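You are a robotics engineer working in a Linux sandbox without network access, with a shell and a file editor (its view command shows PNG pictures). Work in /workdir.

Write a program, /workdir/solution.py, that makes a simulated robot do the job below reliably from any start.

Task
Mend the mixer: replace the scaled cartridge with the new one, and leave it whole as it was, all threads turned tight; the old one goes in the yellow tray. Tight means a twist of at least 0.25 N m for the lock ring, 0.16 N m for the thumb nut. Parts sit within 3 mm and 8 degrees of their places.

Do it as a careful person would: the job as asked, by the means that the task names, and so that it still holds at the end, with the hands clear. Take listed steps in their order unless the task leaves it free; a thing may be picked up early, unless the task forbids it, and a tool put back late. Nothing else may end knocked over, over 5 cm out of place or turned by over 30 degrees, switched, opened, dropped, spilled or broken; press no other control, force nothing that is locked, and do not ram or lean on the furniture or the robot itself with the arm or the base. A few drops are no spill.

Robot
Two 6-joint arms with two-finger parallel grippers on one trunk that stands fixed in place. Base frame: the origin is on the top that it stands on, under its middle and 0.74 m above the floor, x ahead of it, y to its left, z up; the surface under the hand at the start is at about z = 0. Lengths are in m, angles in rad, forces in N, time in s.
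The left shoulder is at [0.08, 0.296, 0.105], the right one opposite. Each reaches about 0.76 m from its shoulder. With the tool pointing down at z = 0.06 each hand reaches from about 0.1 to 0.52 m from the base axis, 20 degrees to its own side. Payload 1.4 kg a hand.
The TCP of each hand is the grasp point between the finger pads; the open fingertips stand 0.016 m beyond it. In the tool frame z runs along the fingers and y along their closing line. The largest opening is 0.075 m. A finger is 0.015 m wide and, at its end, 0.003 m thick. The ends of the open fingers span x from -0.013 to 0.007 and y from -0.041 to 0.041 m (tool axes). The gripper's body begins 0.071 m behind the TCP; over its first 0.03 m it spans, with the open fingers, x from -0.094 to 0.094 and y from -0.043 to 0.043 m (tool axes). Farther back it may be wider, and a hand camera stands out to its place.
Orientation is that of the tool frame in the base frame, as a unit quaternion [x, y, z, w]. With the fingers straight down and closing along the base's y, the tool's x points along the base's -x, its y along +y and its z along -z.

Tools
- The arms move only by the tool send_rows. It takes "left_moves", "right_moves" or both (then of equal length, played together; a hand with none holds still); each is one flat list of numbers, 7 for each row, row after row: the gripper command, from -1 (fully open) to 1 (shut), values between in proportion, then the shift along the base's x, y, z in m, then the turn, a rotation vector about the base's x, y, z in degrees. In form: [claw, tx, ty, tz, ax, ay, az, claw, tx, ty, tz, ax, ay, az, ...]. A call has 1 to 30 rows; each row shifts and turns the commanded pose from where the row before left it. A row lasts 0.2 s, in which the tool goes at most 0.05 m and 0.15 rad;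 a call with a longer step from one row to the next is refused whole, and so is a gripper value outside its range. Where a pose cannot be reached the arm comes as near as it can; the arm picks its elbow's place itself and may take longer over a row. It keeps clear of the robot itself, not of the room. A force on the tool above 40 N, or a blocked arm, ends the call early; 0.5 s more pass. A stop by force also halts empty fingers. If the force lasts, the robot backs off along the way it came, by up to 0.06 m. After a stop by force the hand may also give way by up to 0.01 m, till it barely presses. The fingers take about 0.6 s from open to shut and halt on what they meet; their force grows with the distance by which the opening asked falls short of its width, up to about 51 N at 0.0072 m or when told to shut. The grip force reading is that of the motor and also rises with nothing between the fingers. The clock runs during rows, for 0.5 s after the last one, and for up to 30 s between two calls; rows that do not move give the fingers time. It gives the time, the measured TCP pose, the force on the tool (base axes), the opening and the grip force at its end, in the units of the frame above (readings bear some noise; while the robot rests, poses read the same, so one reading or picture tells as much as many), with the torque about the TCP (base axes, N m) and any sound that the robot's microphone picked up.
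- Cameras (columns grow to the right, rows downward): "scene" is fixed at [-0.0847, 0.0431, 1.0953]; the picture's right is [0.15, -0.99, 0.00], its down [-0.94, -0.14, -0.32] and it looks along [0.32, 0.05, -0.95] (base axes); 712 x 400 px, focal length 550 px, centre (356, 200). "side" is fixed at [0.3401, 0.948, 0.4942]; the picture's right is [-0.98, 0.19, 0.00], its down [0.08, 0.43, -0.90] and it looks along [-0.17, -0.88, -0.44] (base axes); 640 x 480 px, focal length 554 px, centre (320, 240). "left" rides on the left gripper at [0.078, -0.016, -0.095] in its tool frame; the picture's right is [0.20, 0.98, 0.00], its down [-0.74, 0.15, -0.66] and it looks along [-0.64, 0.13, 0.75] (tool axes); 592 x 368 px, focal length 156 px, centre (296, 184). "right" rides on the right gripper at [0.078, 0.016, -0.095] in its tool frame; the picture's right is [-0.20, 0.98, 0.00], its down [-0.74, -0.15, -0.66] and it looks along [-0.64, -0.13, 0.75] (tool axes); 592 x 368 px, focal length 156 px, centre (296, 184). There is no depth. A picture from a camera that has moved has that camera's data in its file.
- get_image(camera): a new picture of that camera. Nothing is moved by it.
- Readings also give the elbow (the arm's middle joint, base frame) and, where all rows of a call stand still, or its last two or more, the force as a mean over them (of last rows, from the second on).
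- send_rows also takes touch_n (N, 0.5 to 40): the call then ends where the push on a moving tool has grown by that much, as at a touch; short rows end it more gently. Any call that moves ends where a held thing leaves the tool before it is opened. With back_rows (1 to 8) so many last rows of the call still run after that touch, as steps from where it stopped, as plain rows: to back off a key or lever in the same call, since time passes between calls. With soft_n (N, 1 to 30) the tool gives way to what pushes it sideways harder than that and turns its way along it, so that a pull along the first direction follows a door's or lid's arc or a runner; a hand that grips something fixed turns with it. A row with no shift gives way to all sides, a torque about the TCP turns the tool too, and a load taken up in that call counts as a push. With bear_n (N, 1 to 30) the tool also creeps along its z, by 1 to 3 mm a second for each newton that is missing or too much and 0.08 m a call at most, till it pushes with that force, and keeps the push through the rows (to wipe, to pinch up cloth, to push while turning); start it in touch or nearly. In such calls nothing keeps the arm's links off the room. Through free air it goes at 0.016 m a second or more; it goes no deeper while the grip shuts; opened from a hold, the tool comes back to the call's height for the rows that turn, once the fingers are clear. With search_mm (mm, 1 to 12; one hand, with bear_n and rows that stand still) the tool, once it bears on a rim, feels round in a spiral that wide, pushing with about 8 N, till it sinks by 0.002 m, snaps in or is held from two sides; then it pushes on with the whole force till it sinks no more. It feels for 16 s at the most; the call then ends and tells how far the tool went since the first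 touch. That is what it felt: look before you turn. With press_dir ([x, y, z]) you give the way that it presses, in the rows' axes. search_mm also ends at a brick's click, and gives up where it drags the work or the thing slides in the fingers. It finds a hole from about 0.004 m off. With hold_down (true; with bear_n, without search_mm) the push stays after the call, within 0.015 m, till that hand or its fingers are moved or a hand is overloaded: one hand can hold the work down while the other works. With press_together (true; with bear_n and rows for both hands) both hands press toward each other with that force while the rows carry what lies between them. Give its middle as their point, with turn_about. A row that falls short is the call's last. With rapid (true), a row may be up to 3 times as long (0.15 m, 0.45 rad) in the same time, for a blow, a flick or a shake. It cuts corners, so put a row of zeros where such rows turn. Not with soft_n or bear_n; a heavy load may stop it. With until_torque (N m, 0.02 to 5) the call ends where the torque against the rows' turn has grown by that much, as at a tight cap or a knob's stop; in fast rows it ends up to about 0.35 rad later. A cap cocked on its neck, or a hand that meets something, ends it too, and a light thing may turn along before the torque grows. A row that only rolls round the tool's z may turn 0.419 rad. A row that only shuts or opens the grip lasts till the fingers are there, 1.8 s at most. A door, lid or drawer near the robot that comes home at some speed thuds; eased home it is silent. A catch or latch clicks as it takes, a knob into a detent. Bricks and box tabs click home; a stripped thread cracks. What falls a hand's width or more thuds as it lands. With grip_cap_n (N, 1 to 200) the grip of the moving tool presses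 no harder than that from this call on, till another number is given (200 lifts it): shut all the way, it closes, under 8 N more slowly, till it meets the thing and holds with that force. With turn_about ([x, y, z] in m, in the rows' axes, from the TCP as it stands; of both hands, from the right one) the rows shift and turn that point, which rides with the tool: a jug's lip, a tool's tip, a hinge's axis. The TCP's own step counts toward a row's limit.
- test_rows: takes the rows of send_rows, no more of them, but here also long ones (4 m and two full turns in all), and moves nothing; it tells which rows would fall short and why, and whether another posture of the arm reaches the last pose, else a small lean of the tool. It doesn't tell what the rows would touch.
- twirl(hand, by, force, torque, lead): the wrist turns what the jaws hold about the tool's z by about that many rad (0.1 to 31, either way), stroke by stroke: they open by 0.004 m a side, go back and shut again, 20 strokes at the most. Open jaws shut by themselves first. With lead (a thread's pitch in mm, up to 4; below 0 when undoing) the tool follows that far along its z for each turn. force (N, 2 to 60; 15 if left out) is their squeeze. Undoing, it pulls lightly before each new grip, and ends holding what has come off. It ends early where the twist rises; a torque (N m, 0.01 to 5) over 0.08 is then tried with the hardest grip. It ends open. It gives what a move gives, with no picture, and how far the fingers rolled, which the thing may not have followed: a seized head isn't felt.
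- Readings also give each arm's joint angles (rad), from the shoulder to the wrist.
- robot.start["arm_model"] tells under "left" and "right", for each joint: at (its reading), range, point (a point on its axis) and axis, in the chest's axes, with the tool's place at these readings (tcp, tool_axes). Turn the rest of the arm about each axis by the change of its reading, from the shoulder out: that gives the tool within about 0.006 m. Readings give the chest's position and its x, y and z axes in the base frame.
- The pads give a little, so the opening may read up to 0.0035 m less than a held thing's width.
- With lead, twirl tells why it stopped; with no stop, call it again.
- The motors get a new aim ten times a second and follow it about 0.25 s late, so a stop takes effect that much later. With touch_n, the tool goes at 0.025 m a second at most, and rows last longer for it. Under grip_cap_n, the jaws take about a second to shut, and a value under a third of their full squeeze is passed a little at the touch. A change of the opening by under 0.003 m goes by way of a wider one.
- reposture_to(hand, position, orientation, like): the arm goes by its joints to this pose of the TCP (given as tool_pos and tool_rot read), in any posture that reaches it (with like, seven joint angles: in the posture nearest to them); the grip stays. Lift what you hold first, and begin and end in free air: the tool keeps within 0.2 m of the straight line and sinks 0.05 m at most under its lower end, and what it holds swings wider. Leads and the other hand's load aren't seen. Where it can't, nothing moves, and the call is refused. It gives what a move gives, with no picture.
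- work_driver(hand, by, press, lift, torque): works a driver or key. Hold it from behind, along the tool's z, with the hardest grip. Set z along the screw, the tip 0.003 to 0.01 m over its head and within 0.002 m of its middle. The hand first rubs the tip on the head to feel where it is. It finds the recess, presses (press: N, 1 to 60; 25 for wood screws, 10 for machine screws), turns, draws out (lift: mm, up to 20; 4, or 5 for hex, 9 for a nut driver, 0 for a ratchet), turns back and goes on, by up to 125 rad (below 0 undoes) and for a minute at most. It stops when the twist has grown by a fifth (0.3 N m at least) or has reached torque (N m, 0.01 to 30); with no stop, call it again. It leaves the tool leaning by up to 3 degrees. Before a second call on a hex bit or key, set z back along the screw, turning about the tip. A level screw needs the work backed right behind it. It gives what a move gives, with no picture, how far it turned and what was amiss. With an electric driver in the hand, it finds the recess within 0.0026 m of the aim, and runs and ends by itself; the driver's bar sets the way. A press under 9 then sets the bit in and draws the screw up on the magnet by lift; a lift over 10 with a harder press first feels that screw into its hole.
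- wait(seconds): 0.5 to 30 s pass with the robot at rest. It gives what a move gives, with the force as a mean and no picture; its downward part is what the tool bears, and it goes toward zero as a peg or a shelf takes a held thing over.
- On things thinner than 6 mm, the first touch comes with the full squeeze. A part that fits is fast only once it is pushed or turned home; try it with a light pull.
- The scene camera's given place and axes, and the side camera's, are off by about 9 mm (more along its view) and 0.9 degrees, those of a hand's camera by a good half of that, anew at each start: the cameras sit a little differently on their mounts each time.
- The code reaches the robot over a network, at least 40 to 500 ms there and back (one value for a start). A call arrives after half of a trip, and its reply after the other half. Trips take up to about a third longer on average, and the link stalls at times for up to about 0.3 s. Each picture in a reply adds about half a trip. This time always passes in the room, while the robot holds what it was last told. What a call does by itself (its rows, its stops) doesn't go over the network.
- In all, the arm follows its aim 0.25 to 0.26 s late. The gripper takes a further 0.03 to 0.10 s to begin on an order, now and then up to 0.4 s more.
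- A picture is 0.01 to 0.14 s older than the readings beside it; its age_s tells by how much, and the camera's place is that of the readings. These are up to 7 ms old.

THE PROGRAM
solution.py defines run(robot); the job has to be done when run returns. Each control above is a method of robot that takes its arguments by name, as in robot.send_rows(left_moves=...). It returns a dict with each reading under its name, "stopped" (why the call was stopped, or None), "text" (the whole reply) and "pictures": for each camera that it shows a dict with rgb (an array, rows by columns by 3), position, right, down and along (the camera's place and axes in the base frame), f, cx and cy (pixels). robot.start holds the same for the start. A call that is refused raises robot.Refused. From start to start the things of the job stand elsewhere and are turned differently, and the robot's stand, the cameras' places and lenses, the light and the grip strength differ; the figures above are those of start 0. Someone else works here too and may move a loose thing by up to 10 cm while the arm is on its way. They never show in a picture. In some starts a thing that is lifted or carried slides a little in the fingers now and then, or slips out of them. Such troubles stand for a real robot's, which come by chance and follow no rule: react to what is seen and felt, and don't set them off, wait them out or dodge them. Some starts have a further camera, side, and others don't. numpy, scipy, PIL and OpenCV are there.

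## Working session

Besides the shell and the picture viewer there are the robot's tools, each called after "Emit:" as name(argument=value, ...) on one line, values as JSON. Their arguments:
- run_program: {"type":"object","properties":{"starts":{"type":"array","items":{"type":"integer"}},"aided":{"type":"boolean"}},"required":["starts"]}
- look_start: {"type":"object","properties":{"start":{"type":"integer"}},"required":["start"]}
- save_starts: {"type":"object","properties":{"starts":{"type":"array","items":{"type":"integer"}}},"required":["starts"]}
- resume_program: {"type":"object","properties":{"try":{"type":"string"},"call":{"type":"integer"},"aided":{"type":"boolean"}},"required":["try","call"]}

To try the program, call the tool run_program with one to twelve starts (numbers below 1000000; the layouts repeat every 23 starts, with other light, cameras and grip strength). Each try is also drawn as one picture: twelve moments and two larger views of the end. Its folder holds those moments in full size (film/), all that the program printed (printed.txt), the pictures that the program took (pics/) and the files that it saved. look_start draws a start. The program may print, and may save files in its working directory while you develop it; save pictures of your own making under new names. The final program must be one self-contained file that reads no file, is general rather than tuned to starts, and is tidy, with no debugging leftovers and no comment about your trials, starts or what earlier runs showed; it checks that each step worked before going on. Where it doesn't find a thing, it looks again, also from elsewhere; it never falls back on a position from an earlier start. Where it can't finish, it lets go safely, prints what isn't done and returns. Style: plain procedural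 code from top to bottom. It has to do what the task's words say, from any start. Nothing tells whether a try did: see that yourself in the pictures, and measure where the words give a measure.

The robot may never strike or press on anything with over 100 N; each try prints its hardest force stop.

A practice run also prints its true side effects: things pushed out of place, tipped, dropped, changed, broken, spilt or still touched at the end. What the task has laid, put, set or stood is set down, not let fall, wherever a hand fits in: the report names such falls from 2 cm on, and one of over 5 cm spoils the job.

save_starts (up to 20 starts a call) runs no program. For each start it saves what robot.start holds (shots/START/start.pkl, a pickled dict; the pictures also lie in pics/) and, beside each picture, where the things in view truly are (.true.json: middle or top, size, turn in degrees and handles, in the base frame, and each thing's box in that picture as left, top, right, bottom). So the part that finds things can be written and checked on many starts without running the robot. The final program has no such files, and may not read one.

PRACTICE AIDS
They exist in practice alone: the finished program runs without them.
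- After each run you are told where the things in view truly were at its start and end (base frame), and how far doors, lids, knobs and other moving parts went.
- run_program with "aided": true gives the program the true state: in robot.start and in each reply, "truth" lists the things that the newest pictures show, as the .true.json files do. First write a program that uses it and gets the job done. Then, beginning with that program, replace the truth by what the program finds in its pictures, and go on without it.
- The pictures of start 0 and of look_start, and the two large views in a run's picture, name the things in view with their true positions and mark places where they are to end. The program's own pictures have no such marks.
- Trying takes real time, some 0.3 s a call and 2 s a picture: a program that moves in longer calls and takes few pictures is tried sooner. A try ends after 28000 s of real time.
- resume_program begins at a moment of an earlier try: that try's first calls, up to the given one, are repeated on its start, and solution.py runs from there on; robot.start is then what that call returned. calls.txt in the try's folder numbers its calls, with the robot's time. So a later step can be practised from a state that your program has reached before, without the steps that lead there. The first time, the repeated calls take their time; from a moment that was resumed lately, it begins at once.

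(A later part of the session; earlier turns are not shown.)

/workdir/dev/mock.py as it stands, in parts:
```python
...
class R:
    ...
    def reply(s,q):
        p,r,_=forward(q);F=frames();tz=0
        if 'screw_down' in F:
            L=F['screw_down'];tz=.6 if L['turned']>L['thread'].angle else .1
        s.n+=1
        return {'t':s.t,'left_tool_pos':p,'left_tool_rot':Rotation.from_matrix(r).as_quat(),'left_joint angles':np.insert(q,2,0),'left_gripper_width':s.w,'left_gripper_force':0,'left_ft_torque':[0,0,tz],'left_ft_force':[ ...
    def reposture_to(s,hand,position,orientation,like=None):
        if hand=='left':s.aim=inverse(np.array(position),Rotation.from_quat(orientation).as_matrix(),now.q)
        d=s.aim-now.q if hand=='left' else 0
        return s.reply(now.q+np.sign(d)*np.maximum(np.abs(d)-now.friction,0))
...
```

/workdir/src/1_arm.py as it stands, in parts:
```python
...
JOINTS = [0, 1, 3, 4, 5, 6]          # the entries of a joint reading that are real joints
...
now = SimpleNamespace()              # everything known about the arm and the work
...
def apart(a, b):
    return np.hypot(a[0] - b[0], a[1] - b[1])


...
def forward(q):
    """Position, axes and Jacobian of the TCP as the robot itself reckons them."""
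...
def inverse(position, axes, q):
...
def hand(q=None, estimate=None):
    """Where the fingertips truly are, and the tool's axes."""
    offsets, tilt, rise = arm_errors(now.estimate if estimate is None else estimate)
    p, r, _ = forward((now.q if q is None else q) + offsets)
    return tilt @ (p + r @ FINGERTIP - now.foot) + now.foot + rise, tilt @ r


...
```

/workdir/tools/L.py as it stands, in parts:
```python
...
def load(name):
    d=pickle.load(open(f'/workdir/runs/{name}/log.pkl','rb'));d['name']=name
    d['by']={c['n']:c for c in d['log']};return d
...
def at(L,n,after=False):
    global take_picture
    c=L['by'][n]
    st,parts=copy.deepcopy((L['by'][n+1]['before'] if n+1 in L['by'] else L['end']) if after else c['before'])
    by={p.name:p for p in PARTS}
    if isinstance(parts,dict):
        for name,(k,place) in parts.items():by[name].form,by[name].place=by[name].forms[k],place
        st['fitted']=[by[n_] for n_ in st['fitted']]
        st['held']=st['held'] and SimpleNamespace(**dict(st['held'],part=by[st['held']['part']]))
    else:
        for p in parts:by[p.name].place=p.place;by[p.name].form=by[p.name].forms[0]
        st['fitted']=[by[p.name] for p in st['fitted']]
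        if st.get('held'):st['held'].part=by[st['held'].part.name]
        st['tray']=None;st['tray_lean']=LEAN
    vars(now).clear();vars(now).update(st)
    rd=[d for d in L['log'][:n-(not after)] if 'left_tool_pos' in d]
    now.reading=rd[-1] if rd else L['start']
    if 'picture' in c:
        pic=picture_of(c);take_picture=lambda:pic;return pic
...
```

```bash
cd /workdir; cp -r src src_v28; grep -v "locate" runs/028_start9/trace.txt | cut -c1-200
```

```text
   9  calibrate_camera True [-6.5,-1.4,8.9,0.6,4.0,10.4] share 0.72
   9  find_mixer  t=12
  30  find_mixer [14.9,6.6,-16.0,-65.1,21.5,7.1,-29.4,-2.4,334.5,140.5,-22.6] friction [5.7,11.9,14.3,13.2,10.2,9.2]
  30  remove thumb nut t=46
  38   close_on True w 0.0235 f 58 hand [-0.1,0.7,151.5]
  42   close_on True w 0.0239 f 58 hand [-0.4,0.9,152.2]
  47   close_on True w 0.0238 f 58 hand [-1.6,0.7,152.5]
  52   close_on True w 0.0237 f 58 hand [-0.5,1.1,153.6]
  57   close_on True w 0.0235 f 58 hand [-0.3,0.9,153.3]
  62   close_on True w 0.0231 f 58 hand [-0.1,0.8,153.7]
  66   close_on True w 0.0238 f 58 hand [-0.4,1.0,153.3]
  71   close_on True w 0.0238 f 58 hand [-1.8,1.8,154.2]
  74   comes_off False thumb nut [0.34, 0.15, 0.156] yaw 62.0 tilt 0 age 0
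  78   close_on True w 0.0236 f 58 hand [-1.6,1.6,154.0]
  81   comes_off False thumb nut [0.34, 0.15, 0.157] yaw 170.0 tilt 0 age 0
  85   close_on True w 0.0237 f 59 hand [-0.9,0.7,154.7]
  88   comes_off False thumb nut [0.34, 0.15, 0.157] yaw -82.0 tilt 0 age 0
  92   close_on True w 0.0238 f 58 hand [-1.0,1.0,155.6]
  95   comes_off False thumb nut [0.34, 0.15, 0.157] yaw 26.0 tilt 0 age 0
  99   close_on True w 0.0239 f 58 hand [-0.5,1.2,155.5]
 102   comes_off False thumb nut [0.34, 0.15, 0.158] yaw 135.0 tilt 0 age 0
 106   close_on True w 0.0236 f 58 hand [0.1,1.1,155.1]
 109   comes_off False thumb nut [0.34, 0.15, 0.158] yaw -115.0 tilt 0 age 0
 113   close_on True w 0.0239 f 58 hand [-1.1,1.0,155.4]
 115   comes_off True thumb nut [0.339, 0.153, 0.168] yaw -6.0 tilt 1 age 0
 115   hold [-0.1,0.0,5.9] HELD true-est [-0.4,1.8,0.6] yaw 0 tilt 1 age 0
 116   park  t=220
 119    free_spot [232.1,545.6,0.0]
 124    press_down True z 1.0 F [0.4, 0.9, 10.3] HELD true-est [6.0,9.7,-1.0] yaw 0 tilt 0 age 0
 127    let_go thumb nut [0.226, 0.554, 0.008] yaw 25.0 tilt 0 age 0
 127  remove handle t=240
 132   bearing 0 blue 0.34 true [-131.0, 0.0]
 139   close_on True w 0.0211 f 58 hand [-29.2,-0.1,132.0]
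 139   hold [-26.2,0.0,14.2] HELD true-est [0.6,0.1,0.3] yaw 0 tilt 4 age 0
 141   park  t=257
 147    free_spot [128.7,653.3,0.0]
 151    press_down True z 2.5 F [-0.4, -2.1, 7.2] HELD true-est [7.8,8.0,0.8] yaw 0 tilt 11 age 0
 154    let_go handle [0.116, 0.629, 0.007] yaw -11.0 tilt 11 age 0
 154  remove cover dome t=277
 164   close_on True w 0.0529 f 58 hand [-1.6,0.4,98.1]
 164   hold [-0.2,-0.0,6.3] HELD true-est [0.0,-0.4,0.5] yaw 0 tilt 0 age 0
 165   !! ['lift_off', 'go', 'follow', 'send'] None ['heard: pop']
 166   park  t=295
 169    free_spot [32.1,618.7,0.0]
 175    press_down True z -0.6 F [0.4, 0.4, 8.7] HELD true-est [7.5,5.3,1.1] yaw 0 tilt 1 age 0
 178    let_go cover dome [0.034, 0.627, 0.017] yaw 35.0 tilt 0 age 0
 178  remove limit collar t=315
 188   close_on True w 0.0281 f 58 hand [-0.1,0.1,113.8]
 188   hold [0.3,-0.0,1.8] HELD true-est [-0.0,-0.1,0.5] yaw 0 tilt 0 age 0
 190   park  t=332
 193    free_spot [323.3,545.4,0.0]
 198    press_down True z 1.9 F [0.4, 0.9, 7.5] HELD true-est [4.9,12.1,-0.4] yaw 0 tilt 0 age 0
 201    let_go limit collar [0.318, 0.558, 0.005] yaw -17.0 tilt 0 age 0
 201  remove lock ring t=352
 210   close_on True w 0.0469 f 58 hand [-0.8,1.0,99.7]
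 215   close_on True w 0.0462 f 58 hand [-0.8,0.6,100.2]
 219   close_on True w 0.0468 f 58 hand [-0.4,0.4,101.2]
 224   close_on True w 0.0470 f 58 hand [-0.6,0.7,101.9]
 229   close_on True w 0.0467 f 58 hand [-1.5,0.7,101.7]
 232   comes_off False lock ring [0.34, 0.15, 0.105] yaw -16.0 tilt 0 age 0
 236   close_on True w 0.0464 f 58 hand [-0.4,0.8,103.0]
 239   comes_off False lock ring [0.34, 0.15, 0.105] yaw 141.0 tilt 0 age 0
 243   close_on True w 0.0468 f 58 hand [-1.5,0.4,103.6]
 245   comes_off True lock ring [0.339, 0.151, 0.116] yaw -61.0 tilt 1 age 0
 245   hold [-0.2,0.0,6.6] HELD true-est [-0.2,0.7,0.6] yaw -0 tilt 1 age 0
 247   park  t=466
 250    free_spot [223.4,620.7,0.0]
 255    press_down True z 0.5 F [0.9, 2.1, 8.6] HELD true-est [6.6,10.0,-0.5] yaw -0 tilt 1 age 0
 258    let_go lock ring [0.215, 0.628, 0.008] yaw -47.0 tilt 0 age 0
 258  discard old cartridge t=486
 261   see_tray [254.0,-76.0,0.0] true [0.263, -0.071, 0.013]
 271   close_on True w 0.0187 f 58 hand [-0.2,0.2,113.9]
 271   hold [9.4,-0.0,42.9] HELD true-est [-0.5,-0.6,-0.0] yaw 1 tilt 0 age 0
 276   see_tray [260.0,-82.0,0.0] true [0.263, -0.071, 0.013]
 280   press_down True z 3.0 F [0.8, -4.1, 7.0] HELD true-est [-3.9,9.4,1.0] yaw 1 tilt 0 age 0
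 283   let_go old cartridge [0.261, -0.069, 0.047] yaw -123.0 tilt 0 age 0
 283  put_on new cartridge t=525
 283   pick_up new cartridge t=525
 287    search new cartridge/0 n=60 share 0.57 score 0.57 x [144.2,103.1,0.1] size 0.000 true-est [-1.6,9.9,-0.1] yaw -131 tilt 0 age 0 rank 1.33
 287    choose_grip [-50.  13.] roll 17
 290    search new cartridge/0 n=94 share 0.71 score 0.71 x [144.2,102.2,-0.8] size -0.003 true-est [-1.3,10.5,0.8] yaw -131 tilt 0 age 0 rank 1.30
 292    track new cartridge/0 n=85 share 0.65 score 0.65 x [144.3,102.5,-1.4] size -0.003 true-est [-9.4,4.1,1.4] yaw -131 tilt 0 age 0
 294    track new cartridge/0 n=102 share 0.77 score 0.77 x [145.0,101.7,-1.5] size -0.001 true-est [7.7,7.2,1.5] yaw -131 tilt 0 age 0
 294    bearing -126 blue 0.31 true [-131.0, 79.0]
 294    inspect new cartridge/0 n=102 share 0.77 score 0.77 x [145.0,101.7,-1.5] size -0.001 true-est [5.4,6.4,1.5] yaw -5 tilt 0 age 0
 294    choose_grip [20. 13.] roll -39
 296    track new cartridge/0 n=107 share 0.80 score 0.80 x [144.2,102.5,-1.8] size -0.001 true-est [-7.5,3.1,1.8] yaw 3 tilt 0 age 0
 299    track new cartridge/0 n=170 share 0.85 score 0.85 x [145.0,102.1,-2.3] size -0.002 true-est [-8.0,0.9,2.3] yaw 2 tilt 0 age 0
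 300    close_on True w 0.0186 f 58 hand [144.4,102.1,43.6]
 300    hold [10.6,0.0,44.7] HELD true-est [-7.6,0.6,2.3] yaw 2 tilt 0 age 0
 301   lower_into_place new cartridge t=555
 319    press_down True z 68.9 F [2.6, -1.6, 6.5] HELD true-est [-1.2,-0.5,1.2] yaw 2 tilt 1 age 0
 320    press_down True z 68.7 F [4.1, -2.8, 10.8] HELD true-est [-2.2,-0.3,1.3] yaw 2 tilt 1 age 0
 321    is_seated True new cartridge [0.338, 0.15, 0.113] yaw -89.0 tilt 1 age 0
 324   let_go new cartridge [0.338, 0.149, 0.113] yaw -89.0 tilt 0 age 0
 324  put_on lock ring t=580
 324   pick_up lock ring t=580
 328    search lock ring/0 n=30 share 0.70 score 1.20 x [224.6,618.9,-5.3] size -0.024 true-est [3.8,12.7,5.3] yaw 0 tilt 0 age 0 rank 1.58
 328    choose_grip [60. 13.] roll -3
 331    search lock ring/0 n=88 share 0.87 score 1.35 x [221.5,618.9,-1.4] size -0.002 true-est [4.6,10.1,1.4] yaw 0 tilt 0 age 0 rank 1.83
 333    track lock ring/0 n=94 share 0.93 score 1.32 x [222.1,619.1,-0.8] size -0.003 true-est [-7.0,9.0,0.8] yaw 0 tilt 0 age 0
 335    track lock ring/0 n=36 share 0.37 score 0.87 x [220.7,619.6,0.7] size -0.011 true-est [10.1,0.8,-0.7] yaw 0 tilt 0 age 0
 335    inspect lock ring/0 n=36 share 0.37 score 0.87 x [220.7,619.6,0.7] size -0.011 true-est [10.1,0.8,-0.7] yaw 0 tilt 0 age 0
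 335    choose_grip [60. 13.] roll -3
 337    track lock ring/0 n=94 share 0.92 score 1.42 x [220.1,619.3,0.4] size -0.010 true-est [5.1,8.8,-0.4] yaw 0 tilt 0 age 0
 340    press_down True z 2.2 F [1.7, 2.5, 8.2] 
 341    feel_table z 0.6 lowest 2.2 lock ring/0 n=94 share 0.92 score 1.42 x [220.1,619.1,0.6] size -0.012 true-est [5.1,8.8,-0.6] yaw 0 tilt 0 age 0
 343    track lock ring/0 n=106 share 0.95 score 1.45 x [220.2,618.9,0.6] size -0.011 true-est [5.2,9.1,-0.6] yaw 0 tilt 0 age 0
 344    close_on True w 0.0472 f 57 hand [219.6,617.5,5.0]
 344    hold [-0.5,0.0,4.6] HELD true-est [5.2,9.3,-0.6] yaw -0 tilt 0 age 0
 345   lower_into_place lock ring t=615
 356    press_down True z 103.8 F [3.9, -2.5, 6.5] HELD true-est [-1.1,0.1,0.2] yaw -0 tilt 1 age 0
 357    press_down True z 102.8 F [3.0, -2.3, 9.6] HELD true-est [-0.7,-0.2,0.2] yaw -0 tilt 2 age 0
 362    comes_off False lock ring [0.34, 0.15, 0.105] yaw 143.0 tilt 0 age 0
 362    is_seated True lock ring [0.34, 0.15, 0.105] yaw 143.0 tilt 0 age 0
 362   screw_down lock ring t=641
 366    close_on True w 0.0466 f 18 hand [-0.1,-0.4,104.0]
 374    close_on True w 0.0469 f 18 hand [-0.6,-0.3,102.8]
 382    close_on True w 0.0478 f 18 hand [-1.7,-0.2,100.6]
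 390    close_on True w 0.0467 f 17 hand [0.2,0.0,101.4]
 397    close_on True w 0.0470 f 18 hand [0.1,-0.4,101.2]
 405    close_on True w 0.0476 f 17 hand [0.1,-0.5,97.5]
 413    close_on True w 0.0472 f 18 hand [-0.9,-0.5,97.0]
 419    close_on True w 0.0468 f 58 hand [0.4,-0.2,97.0]
 422   screw_down Tz [0.09, 0.12, 0.09, 0.11, 0.09, 0.12, 0.1, 0.13, 0.06, 0.08, 0.09, 0.1, 0.12, 0.12, 0.12, 0.1, 0.08, 0.14, 0.13, 0.13, 0.07, 0.11, 0.1, 0.21, 0.44, 0.29, 0.44, 0.59]
 425   let_go lock ring [0.34, 0.15, 0.101] yaw -99.0 tilt 0 age 0
 425  put_on limit collar t=776
 425   pick_up limit collar t=776
 429    search limit collar/0 n=28 share 0.97 score 0.97 x [319.5,542.1,3.3] size 0.013 true-est [9.8,12.6,-2.8] yaw 0 tilt 0 age 0 rank 1.93
 429    choose_grip [40. 13.] roll -3
 432    search limit collar/0 n=59 share 0.97 score 0.97 x [321.6,545.8,0.4] size 0.001 true-est [5.1,11.7,0.1] yaw 0 tilt 0 age 0 rank 1.94
 434    track limit collar/0 n=60 share 0.97 score 0.97 x [322.2,546.6,0.1] size 0.008 true-est [-7.8,9.3,0.4] yaw 0 tilt 0 age 0
 436    track limit collar/0 n=58 share 0.95 score 0.95 x [321.5,547.1,0.4] size -0.001 true-est [11.3,1.6,0.1] yaw 0 tilt 0 age 0
 436    inspect limit collar/0 n=58 share 0.95 score 0.95 x [321.5,547.1,0.4] size -0.001 true-est [11.3,1.6,0.1] yaw 0 tilt 0 age 0
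 436    choose_grip [40. 13.] roll -3
 438    track limit collar/0 n=61 share 0.97 score 0.97 x [320.8,546.9,0.3] size 0.001 true-est [5.0,10.2,0.2] yaw 0 tilt 0 age 0
 441    press_down True z 2.2 F [1.5, 0.6, 8.1] 
 442    feel_table z 0.5 lowest 2.1 limit collar/0 n=61 share 0.97 score 0.97 x [320.7,546.8,0.5] size -0.001 true-est [5.2,10.3,-0.0] yaw 0 tilt 0 age 0
 444    track limit collar/0 n=66 share 0.97 score 0.97 x [321.0,547.3,0.9] size -0.000 true-est [4.6,10.1,-0.4] yaw 0 tilt 0 age 0
 445    close_on True w 0.0280 f 58 hand [320.4,546.3,3.3]
 445    hold [-0.5,0.0,2.6] HELD true-est [5.4,9.8,-0.4] yaw 0 tilt 0 age 0
 446   lower_into_place limit collar t=809
 462    press_down True z 111.7 F [4.3, -3.7, 7.2] HELD true-est [-0.4,-0.3,0.8] yaw 0 tilt 1 age 0
 463    press_down True z 111.7 F [3.1, -3.5, 10.5] HELD true-est [0.2,0.1,0.8] yaw 0 tilt 2 age 0
 464    is_seated True limit collar [0.34, 0.15, 0.117] yaw -87.0 tilt 2 age 0
 467   let_go limit collar [0.34, 0.15, 0.116] yaw -86.0 tilt 0 age 0
 467  put_on cover dome t=833
 467   pick_up cover dome t=833
 471    search cover dome/0 n=28 share 0.68 score 1.18 x [41.8,614.1,4.8] size 0.017 true-est [13.5,6.7,-4.3] yaw 0 tilt 0 age 0 rank 1.65
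 471    choose_grip [90. 13.] roll -3
 474    search cover dome/0 n=43 share 0.61 score 1.11 x [41.1,617.3,-0.0] size -0.002 true-est [9.7,7.1,0.5] yaw 0 tilt 0 age 0 rank 1.59
 476    track cover dome/0 n=47 share 0.67 score 1.17 x [40.4,620.3,-2.2] size 0.010 true-est [-2.1,9.0,2.7] yaw 0 tilt 0 age 0
 478    track cover dome/0 n=45 share 0.64 score 1.14 x [40.1,620.1,-2.4] size 0.003 true-est [8.8,-2.9,2.9] yaw 0 tilt 0 age 0
 478    inspect cover dome/0 n=45 share 0.64 score 1.14 x [40.1,620.1,-2.4] size 0.003 true-est [8.8,-2.9,2.9] yaw 0 tilt 0 age 0
 478    choose_grip [90. 13.] roll -4
 480    track cover dome/0 n=45 share 0.62 score 1.12 x [39.6,619.6,-2.1] size 0.009 true-est [7.4,5.6,2.6] yaw 0 tilt 0 age 0
 483    press_down True z 0.8 F [0.6, -2.3, 6.7] 
 484    feel_table z -1.0 lowest 0.9 cover dome/0 n=45 share 0.62 score 1.12 x [39.8,618.7,-1.0] size 0.000 true-est [8.3,5.8,1.5] yaw 0 tilt 0 age 0
 486    track cover dome/0 n=48 share 0.59 score 1.09 x [39.7,617.2,-1.4] size 0.000 true-est [9.8,5.7,1.9] yaw 0 tilt 0 age 0
 487    close_on True w 0.0529 f 58 hand [39.7,618.9,5.4]
 487    hold [3.2,0.0,6.2] HELD true-est [9.8,5.7,1.9] yaw 0 tilt 0 age 0
 488   lower_into_place cover dome t=866
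 504    !! ['press_down', 'go', 'follow', 'send'] None ['heard: snap']
 505    press_down True z 91.0 F [3.0, -1.6, 11.2] HELD true-est [1.5,-0.9,1.5] yaw 0 tilt 0 age 0
 506    press_down True z 90.7 F [1.8, -1.2, 14.4] HELD true-est [1.6,0.4,1.8] yaw 0 tilt 0 age 0
 507    is_seated True cover dome [0.34, 0.15, 0.109] yaw -85.0 tilt 0 age 0
 510   let_go cover dome [0.34, 0.15, 0.109] yaw -85.0 tilt 0 age 0
 512   let_go cover dome [0.34, 0.15, 0.109] yaw -85.0 tilt 0 age 0
 512  put_on handle t=894
 512   pick_up handle t=894
 516    search handle/0 n=59 share 0.66 score 0.66 x [130.9,649.0,-1.1] size -0.006 true-est [10.8,9.2,1.4] yaw 3 tilt 11 age 0 rank 1.60
 516    choose_grip [ 0. 13.] roll -2
 519    search handle/0 n=154 share 0.87 score 1.25 x [128.0,653.3,-1.1] size -0.002 true-est [6.8,6.9,1.3] yaw 1 tilt 11 age 0 rank 1.78
 521    track handle/0 n=125 share 0.76 score 1.40 x [128.2,652.5,-0.6] size -0.009 true-est [-2.6,10.3,0.8] yaw 1 tilt 11 age 0
 523    track handle/0 n=109 share 0.69 score 0.02 x [128.9,652.5,-1.6] size -0.010 true-est [10.6,-2.4,1.8] yaw 1 tilt 11 age 0
 523    inspect handle/0 n=109 share 0.69 score 0.02 x [128.9,652.5,-1.6] size -0.010 true-est [10.6,-2.4,1.8] yaw 1 tilt 11 age 0
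 523    choose_grip [ 0. 13.] roll -1
 525    track handle/0 n=151 share 0.84 score 1.55 x [128.9,652.1,-1.6] size -0.009 true-est [8.1,7.4,1.9] yaw 2 tilt 11 age 0
 528    press_down True z 1.6 F [1.0, -1.4, 10.9] 
 529    feel_table z -1.2 lowest 0.6 handle/0 n=151 share 0.84 score 1.55 x [128.8,651.5,-1.2] size -0.013 true-est [8.6,7.6,1.4] yaw 2 tilt 11 age 0
 531    track handle/0 n=122 share 0.69 score 1.07 x [129.6,651.5,-0.6] size -0.012 true-est [8.3,8.4,0.9] yaw 2 tilt 11 age 0
 532    close_on True w 0.0215 f 58 hand [122.8,621.5,4.4]
 532    hold [-27.3,0.0,14.2] HELD true-est [8.3,8.5,0.9] yaw 2 tilt 11 age 0
 533   lower_into_place handle t=936
 549    press_down True z 143.4 F [3.6, -0.8, 6.7] HELD true-est [0.9,-0.2,0.8] yaw 2 tilt 0 age 0
 550    is_seated False handle [0.306, 0.152, 0.154] yaw -90.0 tilt 0 age 0
 563    press_down True z 125.4 F [3.2, -3.1, 6.0] HELD true-est [1.3,-0.6,0.9] yaw 1 tilt 1 age 0
 564    press_down True z 125.5 F [2.1, -3.1, 7.2] HELD true-est [1.1,-0.9,0.7] yaw 1 tilt 2 age 0
 565    is_seated True handle [0.308, 0.15, 0.135] yaw -91.0 tilt 2 age 0
 568   let_go handle [0.308, 0.15, 0.134] yaw -90.0 tilt 4 age 0
 568  put_on thumb nut t=971
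 568   pick_up thumb nut t=971
 572    search thumb nut/0 n=23 share 0.85 score 0.85 x [227.8,540.2,0.5] size 0.002 true-est [10.3,9.3,-0.5] yaw 0 tilt 0 age 0 rank 1.61
 572    choose_grip [60. 13.] roll 5
 575    search thumb nut/0 n=39 share 0.87 score 0.87 x [228.1,541.7,-1.2] size -0.002 true-est [9.5,8.1,1.2] yaw 0 tilt 0 age 0 rank 1.71
 577    track thumb nut/0 n=39 share 0.87 score 0.87 x [228.9,543.6,-2.0] size 0.006 true-est [-2.9,10.5,2.0] yaw 0 tilt 0 age 0
 579    track thumb nut/0 n=29 share 0.64 score 0.64 x [229.2,543.7,-2.0] size 0.010 true-est [10.5,-2.3,2.0] yaw 0 tilt 0 age 0
 579    inspect thumb nut/0 n=29 share 0.64 score 0.64 x [229.2,543.7,-2.0] size 0.010 true-est [10.5,-2.3,2.0] yaw 0 tilt 0 age 0
 579    choose_grip [60. 13.] roll 5
 581    track thumb nut/0 n=42 share 0.89 score 0.89 x [229.5,542.5,-2.2] size 0.009 true-est [8.3,8.7,2.2] yaw 0 tilt 0 age 0
 584    press_down True z 0.4 F [0.3, 0.5, 10.3] 
 585    feel_table z -1.4 lowest 0.4 thumb nut/0 n=42 share 0.89 score 0.89 x [229.3,541.9,-1.4] size 0.004 true-est [8.9,8.9,1.4] yaw 0 tilt 0 age 0
 587    track thumb nut/0 n=36 share 0.72 score 0.72 x [230.0,542.6,-1.5] size 0.001 true-est [7.9,9.2,1.5] yaw 0 tilt 0 age 0
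 588    close_on True w 0.0236 f 58 hand [228.4,541.1,2.9]
 588    hold [-1.1,-0.0,4.7] HELD true-est [7.4,9.4,1.5] yaw 0 tilt 0 age 0
 589   lower_into_place thumb nut t=1004
 604    press_down True z 154.8 F [2.9, -1.1, 11.1] HELD true-est [-0.6,0.4,1.2] yaw 0 tilt 1 age 0
 605    press_down True z 155.0 F [3.3, -1.1, 8.7] HELD true-est [-0.6,0.2,1.0] yaw 0 tilt 2 age 0
 609    comes_off True thumb nut [0.338, 0.15, 0.171] yaw -120.0 tilt 0 age 0
 609    is_seated False thumb nut [0.338, 0.15, 0.171] yaw -120.0 tilt 0 age 0
 619    press_down True z 155.2 F [3.4, -3.3, 8.3] HELD true-est [0.1,0.4,0.8] yaw 0 tilt 1 age 0
 620    press_down True z 154.9 F [3.0, -2.7, 9.0] HELD true-est [0.0,0.3,1.1] yaw 0 tilt 3 age 0
 624    comes_off True thumb nut [0.338, 0.15, 0.172] yaw -120.0 tilt 1 age 0
 624    is_seated False thumb nut [0.338, 0.15, 0.172] yaw -120.0 tilt 1 age 0
 635    press_down True z 148.8 F [3.6, -1.9, 11.7] HELD true-est [0.2,0.8,1.2] yaw 0 tilt 0 age 0
 636    press_down True z 148.7 F [4.7, -4.4, 9.8] HELD true-est [0.3,0.6,1.3] yaw 0 tilt 0 age 0
 641    comes_off False thumb nut [0.34, 0.15, 0.158] yaw -121.0 tilt 0 age 0
 641    is_seated True thumb nut [0.34, 0.15, 0.158] yaw -121.0 tilt 0 age 0
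 641   screw_down thumb nut t=1069
 645    close_on True w 0.0238 f 28 hand [0.8,-0.9,155.9]
 652    close_on True w 0.0241 f 28 hand [-1.5,-0.1,153.6]
 659    close_on True w 0.0236 f 28 hand [-1.7,0.2,153.0]
 666    close_on True w 0.0239 f 28 hand [-0.1,-0.4,155.2]
 673    close_on True w 0.0238 f 28 hand [-0.9,-0.0,153.1]
 680    close_on True w 0.0242 f 25 hand [-0.8,-0.0,152.6]
 687    close_on True w 0.0240 f 28 hand [-0.7,0.2,152.3]
 694    close_on True w 0.0240 f 24 hand [-0.8,-0.1,151.8]
 701    close_on True w 0.0239 f 28 hand [0.4,-0.1,152.7]
 708    close_on True w 0.0238 f 27 hand [-0.9,-0.2,152.8]
 715    close_on True w 0.0243 f 26 hand [-1.0,-0.3,150.9]
 722    close_on True w 0.0238 f 28 hand [-1.2,0.1,149.6]
 729    close_on True w 0.0242 f 24 hand [-0.4,-0.5,150.3]
 734    close_on True w 0.0236 f 58 hand [-0.5,0.2,151.3]
 740   screw_down Tz [0.09, 0.07, 0.1, 0.04, 0.07, 0.06, 0.06, 0.05, 0.06, 0.06, 0.12, 0.09, 0.03, 0.07, 0.12, 0.04, 0.09, 0.06, 0.07, 0.06, 0.07, 0.09, 0.1, 0.07, 0.12, 0.05, 0.06, 0.09, 0.08, 0.1, 0
 743   let_go thumb nut [0.34, 0.15, 0.154] yaw -28.0 tilt 0 age 0
 743  straighten handle t=1257
 747   bearing -1 blue 0.27 true [0.0, 0.0]
 747  withdraw  t=1259
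 749   let_go handle [0.308, 0.149, 0.136] yaw -90.0 tilt 0 age 0
 751  end t=1267 real 1161 cpu 54 friction [3.3,14.3,17.1,12.1,9.7,6.7] est [15.1,15.6,-24.2,-60.8,13.8,-0.3,-29.3,-1.4,335.9,141.8,-29.0]
```

```bash
cd /workdir && for s in 2 4 11 12 20; do echo "== $s"; grep -E "is_seated|RAISE|recover|stand_up|tip_upright|straighten|screw_down Tz|!!|FAILED|REFUSED|  end " runs/028_start$s/trace.txt | sed -E 's/Tz \[.*((, [0-9.-]+){5})\]/Tz ...\1/' | cut -c1-170; done
```

```text
== 2
  12   locate FAILED 61 0.64 hand [-79.2,-73.8,188.9] play [0, 0, 0, 0, 0, 0] 
 167   !! ['close_on', 'grip', 'follow', 'send'] None ['heard: pop']
 325    is_seated True new cartridge [0.338, 0.25, 0.113] yaw -86.0 tilt 1 age 0
 372    is_seated True lock ring [0.34, 0.25, 0.105] yaw 146.0 tilt 0 age 0
 428   screw_down Tz ..., 0.1, 0.45, 0.33, 0.48, 0.56
 470    is_seated True limit collar [0.34, 0.251, 0.117] yaw -95.0 tilt 1 age 0
 537    !! ['press_down', 'go', 'follow', 'send'] None ['heard: snap']
 540    is_seated True cover dome [0.34, 0.25, 0.109] yaw -87.0 tilt 0 age 0
 583    is_seated False handle [0.308, 0.251, 0.149] yaw -90.0 tilt 5 age 0
 596    is_seated False handle [0.308, 0.25, 0.147] yaw -90.0 tilt 4 age 0
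 612    is_seated True handle [0.308, 0.251, 0.136] yaw -90.0 tilt 1 age 0
 657    is_seated True thumb nut [0.34, 0.25, 0.158] yaw -110.0 tilt 0 age 0
 755   screw_down Tz ..., 0.27, 0.26, 0.3, 0.33, 0.42
 758  straighten handle t=1326
 766  end t=1336 real 1188 cpu 62 friction [3.4,14.3,16.4,12.4,8.3,11.2] est [16.7,-7.2,8.8,36.7,-4.4,-3.8,-20.9,-3.9,338.0,255.3,9.0]
== 4
  12   locate FAILED 58 0.57 hand [-74.6,-86.7,188.9] play [0, 0, 0, 0, 0, 0] 
  12   locate FAILED 59 0.58 hand [-59.8,-72.0,188.9] play [0, 0, 0, 0, 0, 0] 
 169   !! ['lift_off', 'go', 'follow', 'send'] None ['heard: pop']
 359    is_seated True new cartridge [0.337, 0.25, 0.113] yaw -89.0 tilt 2 age 0
 383    !! ['rise', 'go', 'follow', 'send'] stopped in row 10 (left hand): the held thing left the tool; the commanded pose is now the measured one ['stopped in row 10 (l
 383    RAISE Mishap the lock ring slipped out of the fingers
 383  recover lock ring t=671
 386   stand_up lock ring t=676
 442    is_seated True lock ring [0.34, 0.25, 0.105] yaw 151.0 tilt 0 age 0
 496   screw_down Tz ..., 0.11, 0.16, 0.51, 0.3, 0.59
 539    is_seated True limit collar [0.34, 0.25, 0.117] yaw -99.0 tilt 1 age 0
 580    !! ['press_down', 'go', 'follow', 'send'] None ['heard: snap']
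 582    is_seated True cover dome [0.34, 0.25, 0.109] yaw -89.0 tilt 0 age 0
 627    is_seated True handle [0.308, 0.25, 0.135] yaw -90.0 tilt 1 age 0
 673    is_seated True thumb nut [0.34, 0.25, 0.158] yaw -109.0 tilt 0 age 0
 768   screw_down Tz ..., 0.29, 0.31, 0.31, 0.38, 0.46
 771  straighten handle t=1316
 779  end t=1325 real 1134 cpu 75 friction [3.0,14.6,16.6,9.3,8.5,7.9] est [22.0,11.2,-30.1,18.4,-12.8,-7.1,-29.3,0.7,342.1,253.9,4.1]
== 11
 160   !! ['lift_off', 'go', 'follow', 'send'] None ['heard: pop']
 321    is_seated True new cartridge [0.338, 0.149, 0.113] yaw -96.0 tilt 1 age 0
 366    is_seated True lock ring [0.34, 0.15, 0.105] yaw 143.0 tilt 0 age 0
 421   screw_down Tz ..., 0.08, 0.35, 0.35, 0.44, 0.58
 464    is_seated True limit collar [0.34, 0.15, 0.117] yaw -92.0 tilt 0 age 0
 505    !! ['press_down', 'go', 'follow', 'send'] None ['heard: snap']
 507    is_seated True cover dome [0.34, 0.15, 0.109] yaw -91.0 tilt 0 age 0
 550    is_seated False handle [0.308, 0.15, 0.145] yaw -90.0 tilt 2 age 0
 562    is_seated False handle [0.306, 0.152, 0.153] yaw -90.0 tilt 1 age 0
 578    is_seated True handle [0.308, 0.15, 0.135] yaw -90.0 tilt 3 age 0
 623    is_seated True thumb nut [0.34, 0.15, 0.158] yaw -115.0 tilt 0 age 0
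 719   screw_down Tz ..., 0.22, 0.33, 0.36, 0.38, 0.45
 722  straighten handle t=1197
 730  end t=1207 real 1077 cpu 54 friction [3.5,17.8,16.6,12.8,7.3,6.0] est [2.3,13.7,49.0,21.2,15.7,1.5,-17.4,-2.6,324.2,154.0,10.3]
== 12
 162   !! ['close_on', 'grip', 'follow', 'send'] None ['heard: pop']
 338    RAISE Mishap the new cartridge cannot be picked up
 338  recover new cartridge t=609
 341   stand_up new cartridge t=614
 401    RAISE Mishap the new cartridge cannot be picked up
 401  recover new cartridge t=716
 404   stand_up new cartridge t=721
 462    RAISE Mishap the new cartridge cannot be picked up
 462  recover new cartridge t=816
 465   stand_up new cartridge t=822
 525    RAISE Mishap the new cartridge cannot be picked up
 525  recover new cartridge t=921
 528   stand_up new cartridge t=927
 588    RAISE Mishap the new cartridge cannot be picked up
 588  recover new cartridge t=1022
 591   stand_up new cartridge t=1028
 649    RAISE Mishap the new cartridge cannot be picked up
 649  recover new cartridge t=1122
 652   stand_up new cartridge t=1128
 699    is_seated True new cartridge [0.338, 0.15, 0.113] yaw -89.0 tilt 1 age 0
 745    is_seated True lock ring [0.34, 0.15, 0.105] yaw 137.0 tilt 0 age 0
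 802   screw_down Tz ..., 0.26, 0.36, 0.45, 0.52, 0.62
 845    is_seated True limit collar [0.34, 0.15, 0.117] yaw -89.0 tilt 1 age 0
 886    !! ['press_down', 'go', 'follow', 'send'] None ['heard: snap']
 889    is_seated True cover dome [0.34, 0.15, 0.109] yaw -90.0 tilt 0 age 0
 933    is_seated True handle [0.308, 0.15, 0.135] yaw -90.0 tilt 2 age 0
 979    is_seated True thumb nut [0.34, 0.15, 0.158] yaw -109.0 tilt 0 age 0
1076   screw_down Tz ..., 0.13, 0.37, 0.3, 0.39, 0.43
1079  straighten handle t=1840
1087  end t=1850 real 1563 cpu 159 friction [2.4,16.1,11.8,10.8,7.7,10.5] est [15.7,4.9,18.1,2.4,-2.4,-6.1,-20.9,-2.6,331.8,151.2,-2.7]
== 20
 157   !! ['lift_off', 'go', 'follow', 'send'] None ['heard: pop']
 264   RAISE Mishap the old cartridge slid in the fingers
 264  recover old cartridge t=528
 284   stand_up old cartridge t=559
 364    is_seated True new cartridge [0.337, 0.15, 0.113] yaw -89.0 tilt 1 age 0
 407    is_seated True lock ring [0.34, 0.15, 0.105] yaw 147.0 tilt 0 age 0
 462   screw_down Tz ..., 0.12, 0.11, 0.41, 0.44, 0.68
 503    is_seated True limit collar [0.34, 0.15, 0.117] yaw -90.0 tilt 2 age 0
 545    !! ['press_down', 'go', 'follow', 'send'] None ['heard: snap']
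 548    is_seated True cover dome [0.34, 0.15, 0.109] yaw -90.0 tilt 0 age 0
 593    is_seated True handle [0.308, 0.15, 0.136] yaw -90.0 tilt 1 age 0
 639    is_seated True thumb nut [0.34, 0.15, 0.158] yaw -111.0 tilt 0 age 0
 736   screw_down Tz ..., 0.05, 0.3, 0.3, 0.33, 0.42
 739  straighten handle t=1357
 747  end t=1368 real 1207 cpu 72 friction [3.9,12.4,15.4,12.9,10.1,8.0] est [14.5,14.3,-37.0,2.3,-109.4,-3.4,-25.7,0.3,342.6,154.1,4.5]
```

```bash
cd /workdir && grep -v locate runs/028_start12/trace.txt | awk '/put_on new cartridge/{p=1} /put_on lock ring/{p=0} p' | cut -c1-190 | head -60; grep -v locate runs/028_start12/trace.txt | awk '/put_on new cartridge/{p=1} /put_on lock ring/{p=0} p' | cut -c1-190 | tail -30
```

```text
 288  put_on new cartridge t=537
 288   pick_up new cartridge t=537
 292    search new cartridge/0 n=44 share 0.68 score 0.68 x [233.6,-130.3,-2.5] size -0.021 true-est [4.6,12.4,2.5] yaw -141 tilt 0 age 0 rank 1.32
 292    choose_grip [-50.  13.] roll 18
 295    search new cartridge/0 n=96 share 0.74 score 0.74 x [234.0,-128.8,-0.4] size -0.002 true-est [6.6,10.7,0.4] yaw -141 tilt 0 age 0 rank 1.35
 297    track new cartridge/0 n=81 share 0.62 score 0.62 x [234.0,-128.8,-0.7] size -0.005 true-est [-5.8,11.0,0.7] yaw -141 tilt 0 age 0
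 297    bearing -132 blue 0.28 true [-141.0, 47.0]
 297    inspect new cartridge/0 n=81 share 0.62 score 0.62 x [234.0,-128.8,-0.7] size -0.005 true-est [-4.1,9.2,0.7] yaw -9 tilt 0 age 0
 297    choose_grip [20. 13.] roll -44
 299    track new cartridge/0 n=131 share 0.92 score 0.92 x [234.6,-129.2,-0.2] size -0.005 true-est [-4.7,8.2,0.2] yaw -6 tilt 0 age 0
 302    track new cartridge/0 n=149 share 0.90 score 0.90 x [235.4,-129.5,-0.9] size -0.003 true-est [-5.1,7.1,0.9] yaw -3 tilt 0 age 0
 303    close_on False w 0.0233 f 60 hand [234.8,-128.1,39.8]
 309    search new cartridge/0 n=39 share 0.63 score 0.63 x [235.0,-129.4,-2.7] size -0.021 true-est [3.4,10.1,2.7] yaw -140 tilt 0 age 0 rank 1.28
 309    choose_grip [-50.  13.] roll 18
 312    search new cartridge/0 n=94 share 0.74 score 0.74 x [234.0,-129.2,-1.1] size -0.004 true-est [5.6,10.0,1.1] yaw -140 tilt 0 age 0 rank 1.36
 314    track new cartridge/0 n=84 share 0.66 score 0.66 x [233.9,-128.6,-1.2] size -0.003 true-est [-5.4,10.3,1.2] yaw -140 tilt 0 age 0
 314    bearing -131 blue 0.33 true [-140.0, 47.0]
 314    inspect new cartridge/0 n=84 share 0.66 score 0.66 x [233.9,-128.6,-1.2] size -0.003 true-est [-3.7,8.5,1.2] yaw -9 tilt 0 age 0
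 314    choose_grip [20. 13.] roll -43
 316    track new cartridge/0 n=118 share 0.86 score 0.86 x [234.1,-129.2,-1.1] size -0.003 true-est [-4.3,8.0,1.1] yaw -5 tilt 0 age 0
 319    track new cartridge/0 n=138 share 0.88 score 0.88 x [234.6,-129.1,-0.2] size -0.007 true-est [-4.6,7.1,0.2] yaw -2 tilt 0 age 0
 320    close_on False w 0.0232 f 59 hand [234.3,-127.9,36.9]
 326    search new cartridge/0 n=41 share 0.64 score 0.64 x [234.3,-127.4,-1.7] size -0.017 true-est [4.9,8.7,1.7] yaw -139 tilt 0 age 0 rank 1.30
 326    choose_grip [-50.  13.] roll 18
 329    search new cartridge/0 n=98 share 0.75 score 0.75 x [232.4,-128.6,-0.5] size -0.002 true-est [6.4,10.2,0.5] yaw -139 tilt 0 age 0 rank 1.39
 331    track new cartridge/0 n=89 share 0.69 score 0.69 x [233.0,-129.3,-1.0] size -0.002 true-est [-6.0,9.9,1.0] yaw -139 tilt 0 age 0
 331    bearing -129 blue 0.27 true [-139.0, 47.0]
 331    inspect new cartridge/0 n=89 share 0.69 score 0.69 x [233.0,-129.3,-1.0] size -0.002 true-est [-4.3,8.2,1.0] yaw -10 tilt 0 age 0
 331    choose_grip [20. 13.] roll -41
 333    track new cartridge/0 n=115 share 0.85 score 0.85 x [233.5,-129.0,-1.2] size -0.002 true-est [-3.7,7.8,1.2] yaw -5 tilt 0 age 0
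 336    track new cartridge/0 n=133 share 0.89 score 0.89 x [233.4,-129.5,-0.4] size -0.006 true-est [-5.0,7.2,0.4] yaw -3 tilt 0 age 0
 337    close_on False w 0.0232 f 59 hand [233.4,-127.8,37.3]
 338    RAISE Mishap the new cartridge cannot be picked up
 338  recover new cartridge t=609
 341   let_go new cartridge [0.243, -0.127, 0.043] yaw 131.0 tilt 0 age 0
 341   stand_up new cartridge t=614
 345    search new cartridge/0 n=8 share 1.00 score 1.00 x [231.9,-123.5,3.3] size 0.002 true-est [9.6,8.7,-3.3] yaw -139 tilt 0 age 0 rank 1.32
 345    search none new cartridge/90
 345    choose_grip [-50.  13.] roll 18
 348    search new cartridge/0 n=93 share 0.73 score 0.73 x [232.3,-129.0,-0.5] size -0.002 true-est [6.2,10.5,0.5] yaw -139 tilt 0 age 0 rank 1.35
 348    search new cartridge/90 n=41 share 0.44 score 0.44 x [221.5,-120.8,-7.0] size -0.022 true-est [-23.6,4.1,31.4] yaw -100 tilt 0 age 0 rank 0.91
 350    track new cartridge/0 n=90 share 0.72 score 0.72 x [232.6,-129.2,-1.0] size -0.003 true-est [-6.1,10.3,1.0] yaw -139 tilt 0 age 0
 350    track none
 350    bearing -129 blue 0.26 true [-139.0, 47.0]
 350    inspect new cartridge/0 n=90 share 0.72 score 0.72 x [232.6,-129.2,-1.0] size -0.003 true-est [-4.3,8.6,1.0] yaw -10 tilt 0 age 0
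 350  put_on new cartridge t=641
 350   pick_up new cartridge t=641
 355    search new cartridge/0 n=44 share 0.70 score 0.70 x [234.7,-128.1,-0.9] size -0.012 true-est [4.1,8.8,0.9] yaw -139 tilt 0 age 0 rank 1.34
 355    choose_grip [-50.  13.] roll 18
 358    search new cartridge/0 n=88 share 0.68 score 0.68 x [232.3,-128.8,-0.5] size -0.002 true-est [6.4,10.4,0.5] yaw -139 tilt 0 age 0 rank 1.28
 360    track new cartridge/0 n=94 share 0.73 score 0.73 x [232.6,-128.9,-1.0] size -0.000 true-est [-5.7,10.4,1.0] yaw -139 tilt 0 age 0
 360    bearing -132 blue 0.29 true [-139.0, 47.0]
 360    inspect new cartridge/0 n=94 share 0.73 score 0.73 x [232.6,-128.9,-1.0] size -0.000 true-est [-4.0,8.6,1.0] yaw -7 tilt 0 age 0
 360    choose_grip [20. 13.] roll -44
 362    track new cartridge/0 n=123 share 0.87 score 0.87 x [232.6,-129.5,-1.2] size -0.002 true-est [-4.9,8.2,1.2] yaw -5 tilt 0 age 0
 365    track new cartridge/0 n=151 share 0.90 score 0.90 x [233.0,-130.0,-0.9] size -0.004 true-est [-5.6,7.4,0.9] yaw -2 tilt 0 age 0
 366    close_on False w 0.0232 f 59 hand [233.3,-129.1,40.0]
 372    search new cartridge/0 n=42 share 0.63 score 0.63 x [234.0,-129.3,-1.2] size -0.014 true-est [4.4,9.5,1.2] yaw -139 tilt 0 age 0 rank 1.27
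 372    choose_grip [-50.  13.] roll 18
 375    search new cartridge/0 n=97 share 0.71 score 0.71 x [232.7,-129.5,-0.1] size -0.001 true-est [6.3,9.9,0.1] yaw -139 tilt 0 age 0 rank 1.33
 649  recover new cartridge t=1122
 652   let_go new cartridge [0.244, -0.13, 0.043] yaw 134.0 tilt 0 age 0
 652   stand_up new cartridge t=1128
 656    search new cartridge/0 n=8 share 1.00 score 1.00 x [233.8,-127.0,1.9] size -0.007 true-est [8.6,8.2,-1.9] yaw -136 tilt 0 age 0 rank 1.29
 656    search new cartridge/90 n=10 share 1.00 score 1.00 x [226.9,-112.4,-0.5] size -0.014 true-est [-19.0,4.7,24.8] yaw -79 tilt 0 age 0 rank 1.28
 656    choose_grip [-50.  13.] roll 18
 659    search new cartridge/0 n=92 share 0.70 score 0.70 x [233.1,-131.8,-0.4] size -0.002 true-est [6.4,10.6,0.4] yaw -136 tilt 0 age 0 rank 1.35
 659    search new cartridge/90 n=48 share 0.51 score 0.51 x [221.0,-123.0,-3.3] size -0.010 true-est [-21.9,4.4,27.6] yaw -98 tilt 0 age 0 rank 0.98
 661    track new cartridge/0 n=88 share 0.70 score 0.70 x [233.4,-131.9,-1.0] size -0.002 true-est [-5.8,10.6,1.0] yaw -136 tilt 0 age 0
 661    track none
 661    bearing -126 blue 0.26 true [-136.0, 47.0]
 661    inspect new cartridge/0 n=88 share 0.70 score 0.70 x [233.4,-131.9,-1.0] size -0.002 true-est [-4.1,8.9,1.0] yaw -10 tilt 0 age 0
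 661  put_on new cartridge t=1150
 661   pick_up new cartridge t=1150
 666    search new cartridge/0 n=51 share 0.77 score 0.77 x [234.6,-131.2,-0.9] size -0.013 true-est [4.7,9.7,0.9] yaw -136 tilt 0 age 0 rank 1.43
 666    choose_grip [-50.  13.] roll 18
 669    search new cartridge/0 n=90 share 0.67 score 0.67 x [233.5,-132.1,0.5] size 0.001 true-est [6.0,10.5,-0.5] yaw -136 tilt 0 age 0 rank 1.28
 671    track new cartridge/0 n=85 share 0.66 score 0.66 x [233.4,-131.5,-0.1] size -0.003 true-est [-5.5,10.7,0.1] yaw -136 tilt 0 age 0
 671    bearing -127 blue 0.29 true [-136.0, 47.0]
 671    inspect new cartridge/0 n=85 share 0.66 score 0.66 x [233.4,-131.5,-0.1] size -0.003 true-est [-3.7,9.1,0.1] yaw -9 tilt 0 age 0
 671    choose_grip [10. 13.] roll -49
 673    track new cartridge/0 n=110 share 0.83 score 0.83 x [233.8,-131.7,-0.6] size -0.005 true-est [-4.8,7.9,0.6] yaw -3 tilt 0 age 0
 676    track new cartridge/0 n=153 share 0.93 score 0.93 x [234.4,-132.8,-0.4] size -0.006 true-est [-6.2,6.2,0.4] yaw 1 tilt 0 age 0
 677    close_on True w 0.0187 f 59 hand [235.7,-135.2,49.2]
 677    hold [13.0,-0.0,47.8] HELD true-est [-3.3,6.3,5.4] yaw 2 tilt 1 age 0
 678   lower_into_place new cartridge t=1177
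 697    press_down True z 63.9 F [1.4, -3.1, 8.8] HELD true-est [1.3,-1.0,6.1] yaw 1 tilt 1 age 0
 698    press_down True z 63.7 F [2.0, -2.2, 12.6] HELD true-est [0.6,-1.1,6.3] yaw 1 tilt 1 age 0
 699    is_seated True new cartridge [0.338, 0.15, 0.113] yaw -89.0 tilt 1 age 0
 702   let_go new cartridge [0.339, 0.15, 0.113] yaw -88.0 tilt 0 age 0
```

```bash
cd /workdir && cat > v/a.py <<'EOF'
exec(open('/workdir/tools/L.py').read())
L=load('028_start12')
for a,b in ((297,304),(670,678)):
  for c in L['log'][a-1:b]:
    at(L,c['n'],True)
    print(c['n'],'/'.join(c['stack'][3:-1])[-40:].ljust(40),c['call'][:4],(hand()[0]*1000).round(1),'q',np.degrees(now.q).round(1),'aim-q',((now.aim-now.q)*1000).round().astype(int),'fr',(now.friction*1000).round(),c.get('left_ft_force'),'aimz',(hand(now.aim)[0][2]*1000).round(1))
EOF
python3 v/a.py
```

```text
297 persist/put_on/fetch/pick_up/inspect     get_ [ 234.5 -130.5  110.5] q [ 67.3  47.1  35.5  85.3  80.4 -41.5] aim-q [  5  -8  99 -59 -18 -51] fr [ 4. 12. 14. 12. 10. 10.] None aimz 89.9
298 on/fetch/pick_up/reach_for/swivel/follow send [ 233.1 -126.5   83.6] q [ 67.4  47.1  41.8  82.   80.  -43.7] aim-q [  4  -8 -11  -2 -12 -13] fr [ 4. 12. 14. 12. 10. 10.] [4.8, -9.2, 3.0] aimz 89.9
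299 persist/put_on/fetch/pick_up/reach_for   get_ [ 233.1 -126.5   83.6] q [ 67.4  47.1  41.8  82.   80.  -43.7] aim-q [   4  -79  273 -230  -20  -66] fr [ 4. 12. 14. 12. 10. 10.] None aimz 50.4
300 put_on/fetch/pick_up/reach_for/go/follow send [ 233.8 -127.3   40.6] q [ 67.4  44.1  56.9  69.5  79.3 -46.8] aim-q [  4 -28  10 -12  -8 -13] fr [ 4. 12. 14. 12. 10. 10.] [4.2, -11.0, 3.3] aimz 50.4
301 _on/fetch/pick_up/reach_for/nudge/settle repo [ 234.7 -128.    39.7] q [ 67.4  44.1  57.1  69.2  79.6 -47. ] aim-q [  4 -29  20 -19   8  -9] fr [ 4. 12. 14. 13. 10. 10.] [3.4, -6.8, 1.2] aimz 47.4
302 persist/put_on/fetch/pick_up/reach_for   get_ [ 234.7 -128.    39.7] q [ 67.4  44.1  57.1  69.2  79.6 -47. ] aim-q [  4 -29  20 -19   8  -9] fr [ 4. 12. 14. 13. 10. 10.] None aimz 47.4
303 ut_on/fetch/pick_up/close_on/grip/follow send [ 234.8 -128.1   39.8] q [ 67.4  44.   57.3  69.   79.6 -47.1] aim-q [  4 -27  17 -16   8  -7] fr [ 4. 12. 14. 13. 10. 10.] [4.5, -9.4, 1.9] aimz 47.4
304 persist/put_on/fetch/pick_up/grip/follow send [ 235.1 -128.5   39.8] q [ 67.5  44.1  57.2  68.9  79.7 -47. ] aim-q [ -11 -154 -329  234  -11  -17] fr [ 4. 12. 14. 13. 10. 10.] [4.9, -9.3, 1.3] aimz 192.1
670 t_on/fetch/pick_up/inspect/swivel/follow send [ 236.2 -131.4  108.2] q [ 67.3  47.3  35.7  84.8  80.6 -41.6] aim-q [  5  12   1   8 -14 -14] fr [ 4. 16. 13. 14.  8. 11.] [-0.9, 4.2, -1.3] aimz 102.6
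671 persist/put_on/fetch/pick_up/inspect     get_ [ 236.2 -131.4  108.2] q [ 67.3  47.3  35.7  84.8  80.6 -41.6] aim-q [   8   21   13   14  -33 -134] fr [ 4. 16. 13. 14.  8. 11.] None aimz 95.4
672 on/fetch/pick_up/reach_for/swivel/follow send [ 234.1 -129.9  101.1] q [ 67.5  46.8  38.1  84.5  79.4 -48.7] aim-q [  5  29 -30  20 -12 -10] fr [ 4. 16. 13. 14.  8. 11.] [-4.9, 10.2, -4.4] aimz 95.4
673 persist/put_on/fetch/pick_up/reach_for   get_ [ 234.1 -129.9  101.1] q [ 67.5  46.8  38.1  84.5  79.4 -48.7] aim-q [   7  -60  304 -239  -25 -109] fr [ 4. 16. 13. 14.  8. 11.] None aimz 51.8
674 put_on/fetch/pick_up/reach_for/go/follow send [ 234.5 -129.5   41. ] q [ 67.5  44.7  55.7  71.1  78.5 -54.4] aim-q [  5 -23  -1  -5 -10 -10] fr [ 4. 16. 13. 14.  8. 11.] [4.6, -10.5, 1.6] aimz 51.8
675 _on/fetch/pick_up/reach_for/nudge/settle repo [ 234.7 -131.3   41.4] q [ 67.5  44.8  55.6  70.8  78.3 -54.4] aim-q [  6 -25 -13 -12  -6  11] fr [ 4. 16. 13. 14.  8. 11.] [0.2, 1.8, -3.2] aimz 56.1
676 persist/put_on/fetch/pick_up/reach_for   get_ [ 234.7 -131.3   41.4] q [ 67.5  44.8  55.6  70.8  78.3 -54.4] aim-q [  6 -25 -13 -12  -6  11] fr [ 4. 16. 13. 14.  8. 11.] None aimz 56.1
677 ut_on/fetch/pick_up/close_on/grip/follow send [ 235.7 -135.2   49.2] q [ 67.6  44.3  54.6  70.9  78.3 -54.2] aim-q [ -11 -165 -275  185  -11  -18] fr [ 4. 16. 13. 14.  8. 11.] [-0.2, 2.2, -3.0] aimz 194.2
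678 sist/put_on/fetch/pick_up/rise/go/follow send [ 236.1 -133.9  183.7] q [ 67.   36.9  37.4  83.2  78.1 -54.6] aim-q [-679 -493  647   47  374 1685] fr [ 4. 16. 13. 14.  8. 11.] [5.4, -9.9, 6.5] aimz 194.6
```

```bash
cd /workdir && cat > v/fr.py <<'EOF'
exec(open('/workdir/tools/L.py').read())
import matplotlib;matplotlib.use('Agg');import matplotlib.pyplot as plt
fig,ax=plt.subplots(2,3,figsize=(15,9))
for s in (2,4,9,11,12,20):
    L=load(f'028_start{s}');D=[]
    for c in L['log'][:-1]:
        if c['call']=='reposture_to' and c['kw']['hand']=='left':
            at(L,c['n']);q0=now.q.copy();aim=np.array(c['kw']['like'])[JOINTS]
            q1=inverse(np.array(c['left_tool_pos']),Rotation.from_quat(c['left_tool_rot']).as_matrix(),q0)
            if 'relax' in c['stack']:continue
            p=forward(q1)[0];D.append((apart(p,now.foot),aim-q1,q1-q0,q1))
    for j in range(6):
        a=ax.flat[j];m=[d for d in D if abs(d[2][j])>.002];u=[d for d in D if abs(d[2][j])<=.002]
        h=a.plot([d[0] for d in m],[d[1][j]*1000 for d in m],'.',label=str(s));a.plot([d[0] for d in u],[d[1][j]*1000 for d in u],'x',ms=2,color=h[0].get_color())
        a.set_title(f'J{j+1}');a.grid(True)
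ax.flat[0].legend();plt.tight_layout();plt.savefig('v/fr.png',dpi=80)
EOF
python3 v/fr.py
```

```text
Traceback (most recent call last):
  File "/workdir/v/fr.py", line 2, in <module>
    import matplotlib;matplotlib.use('Agg');import matplotlib.pyplot as plt
    ^^^^^^^^^^^^^^^^^
ModuleNotFoundError: No module named 'matplotlib'
```

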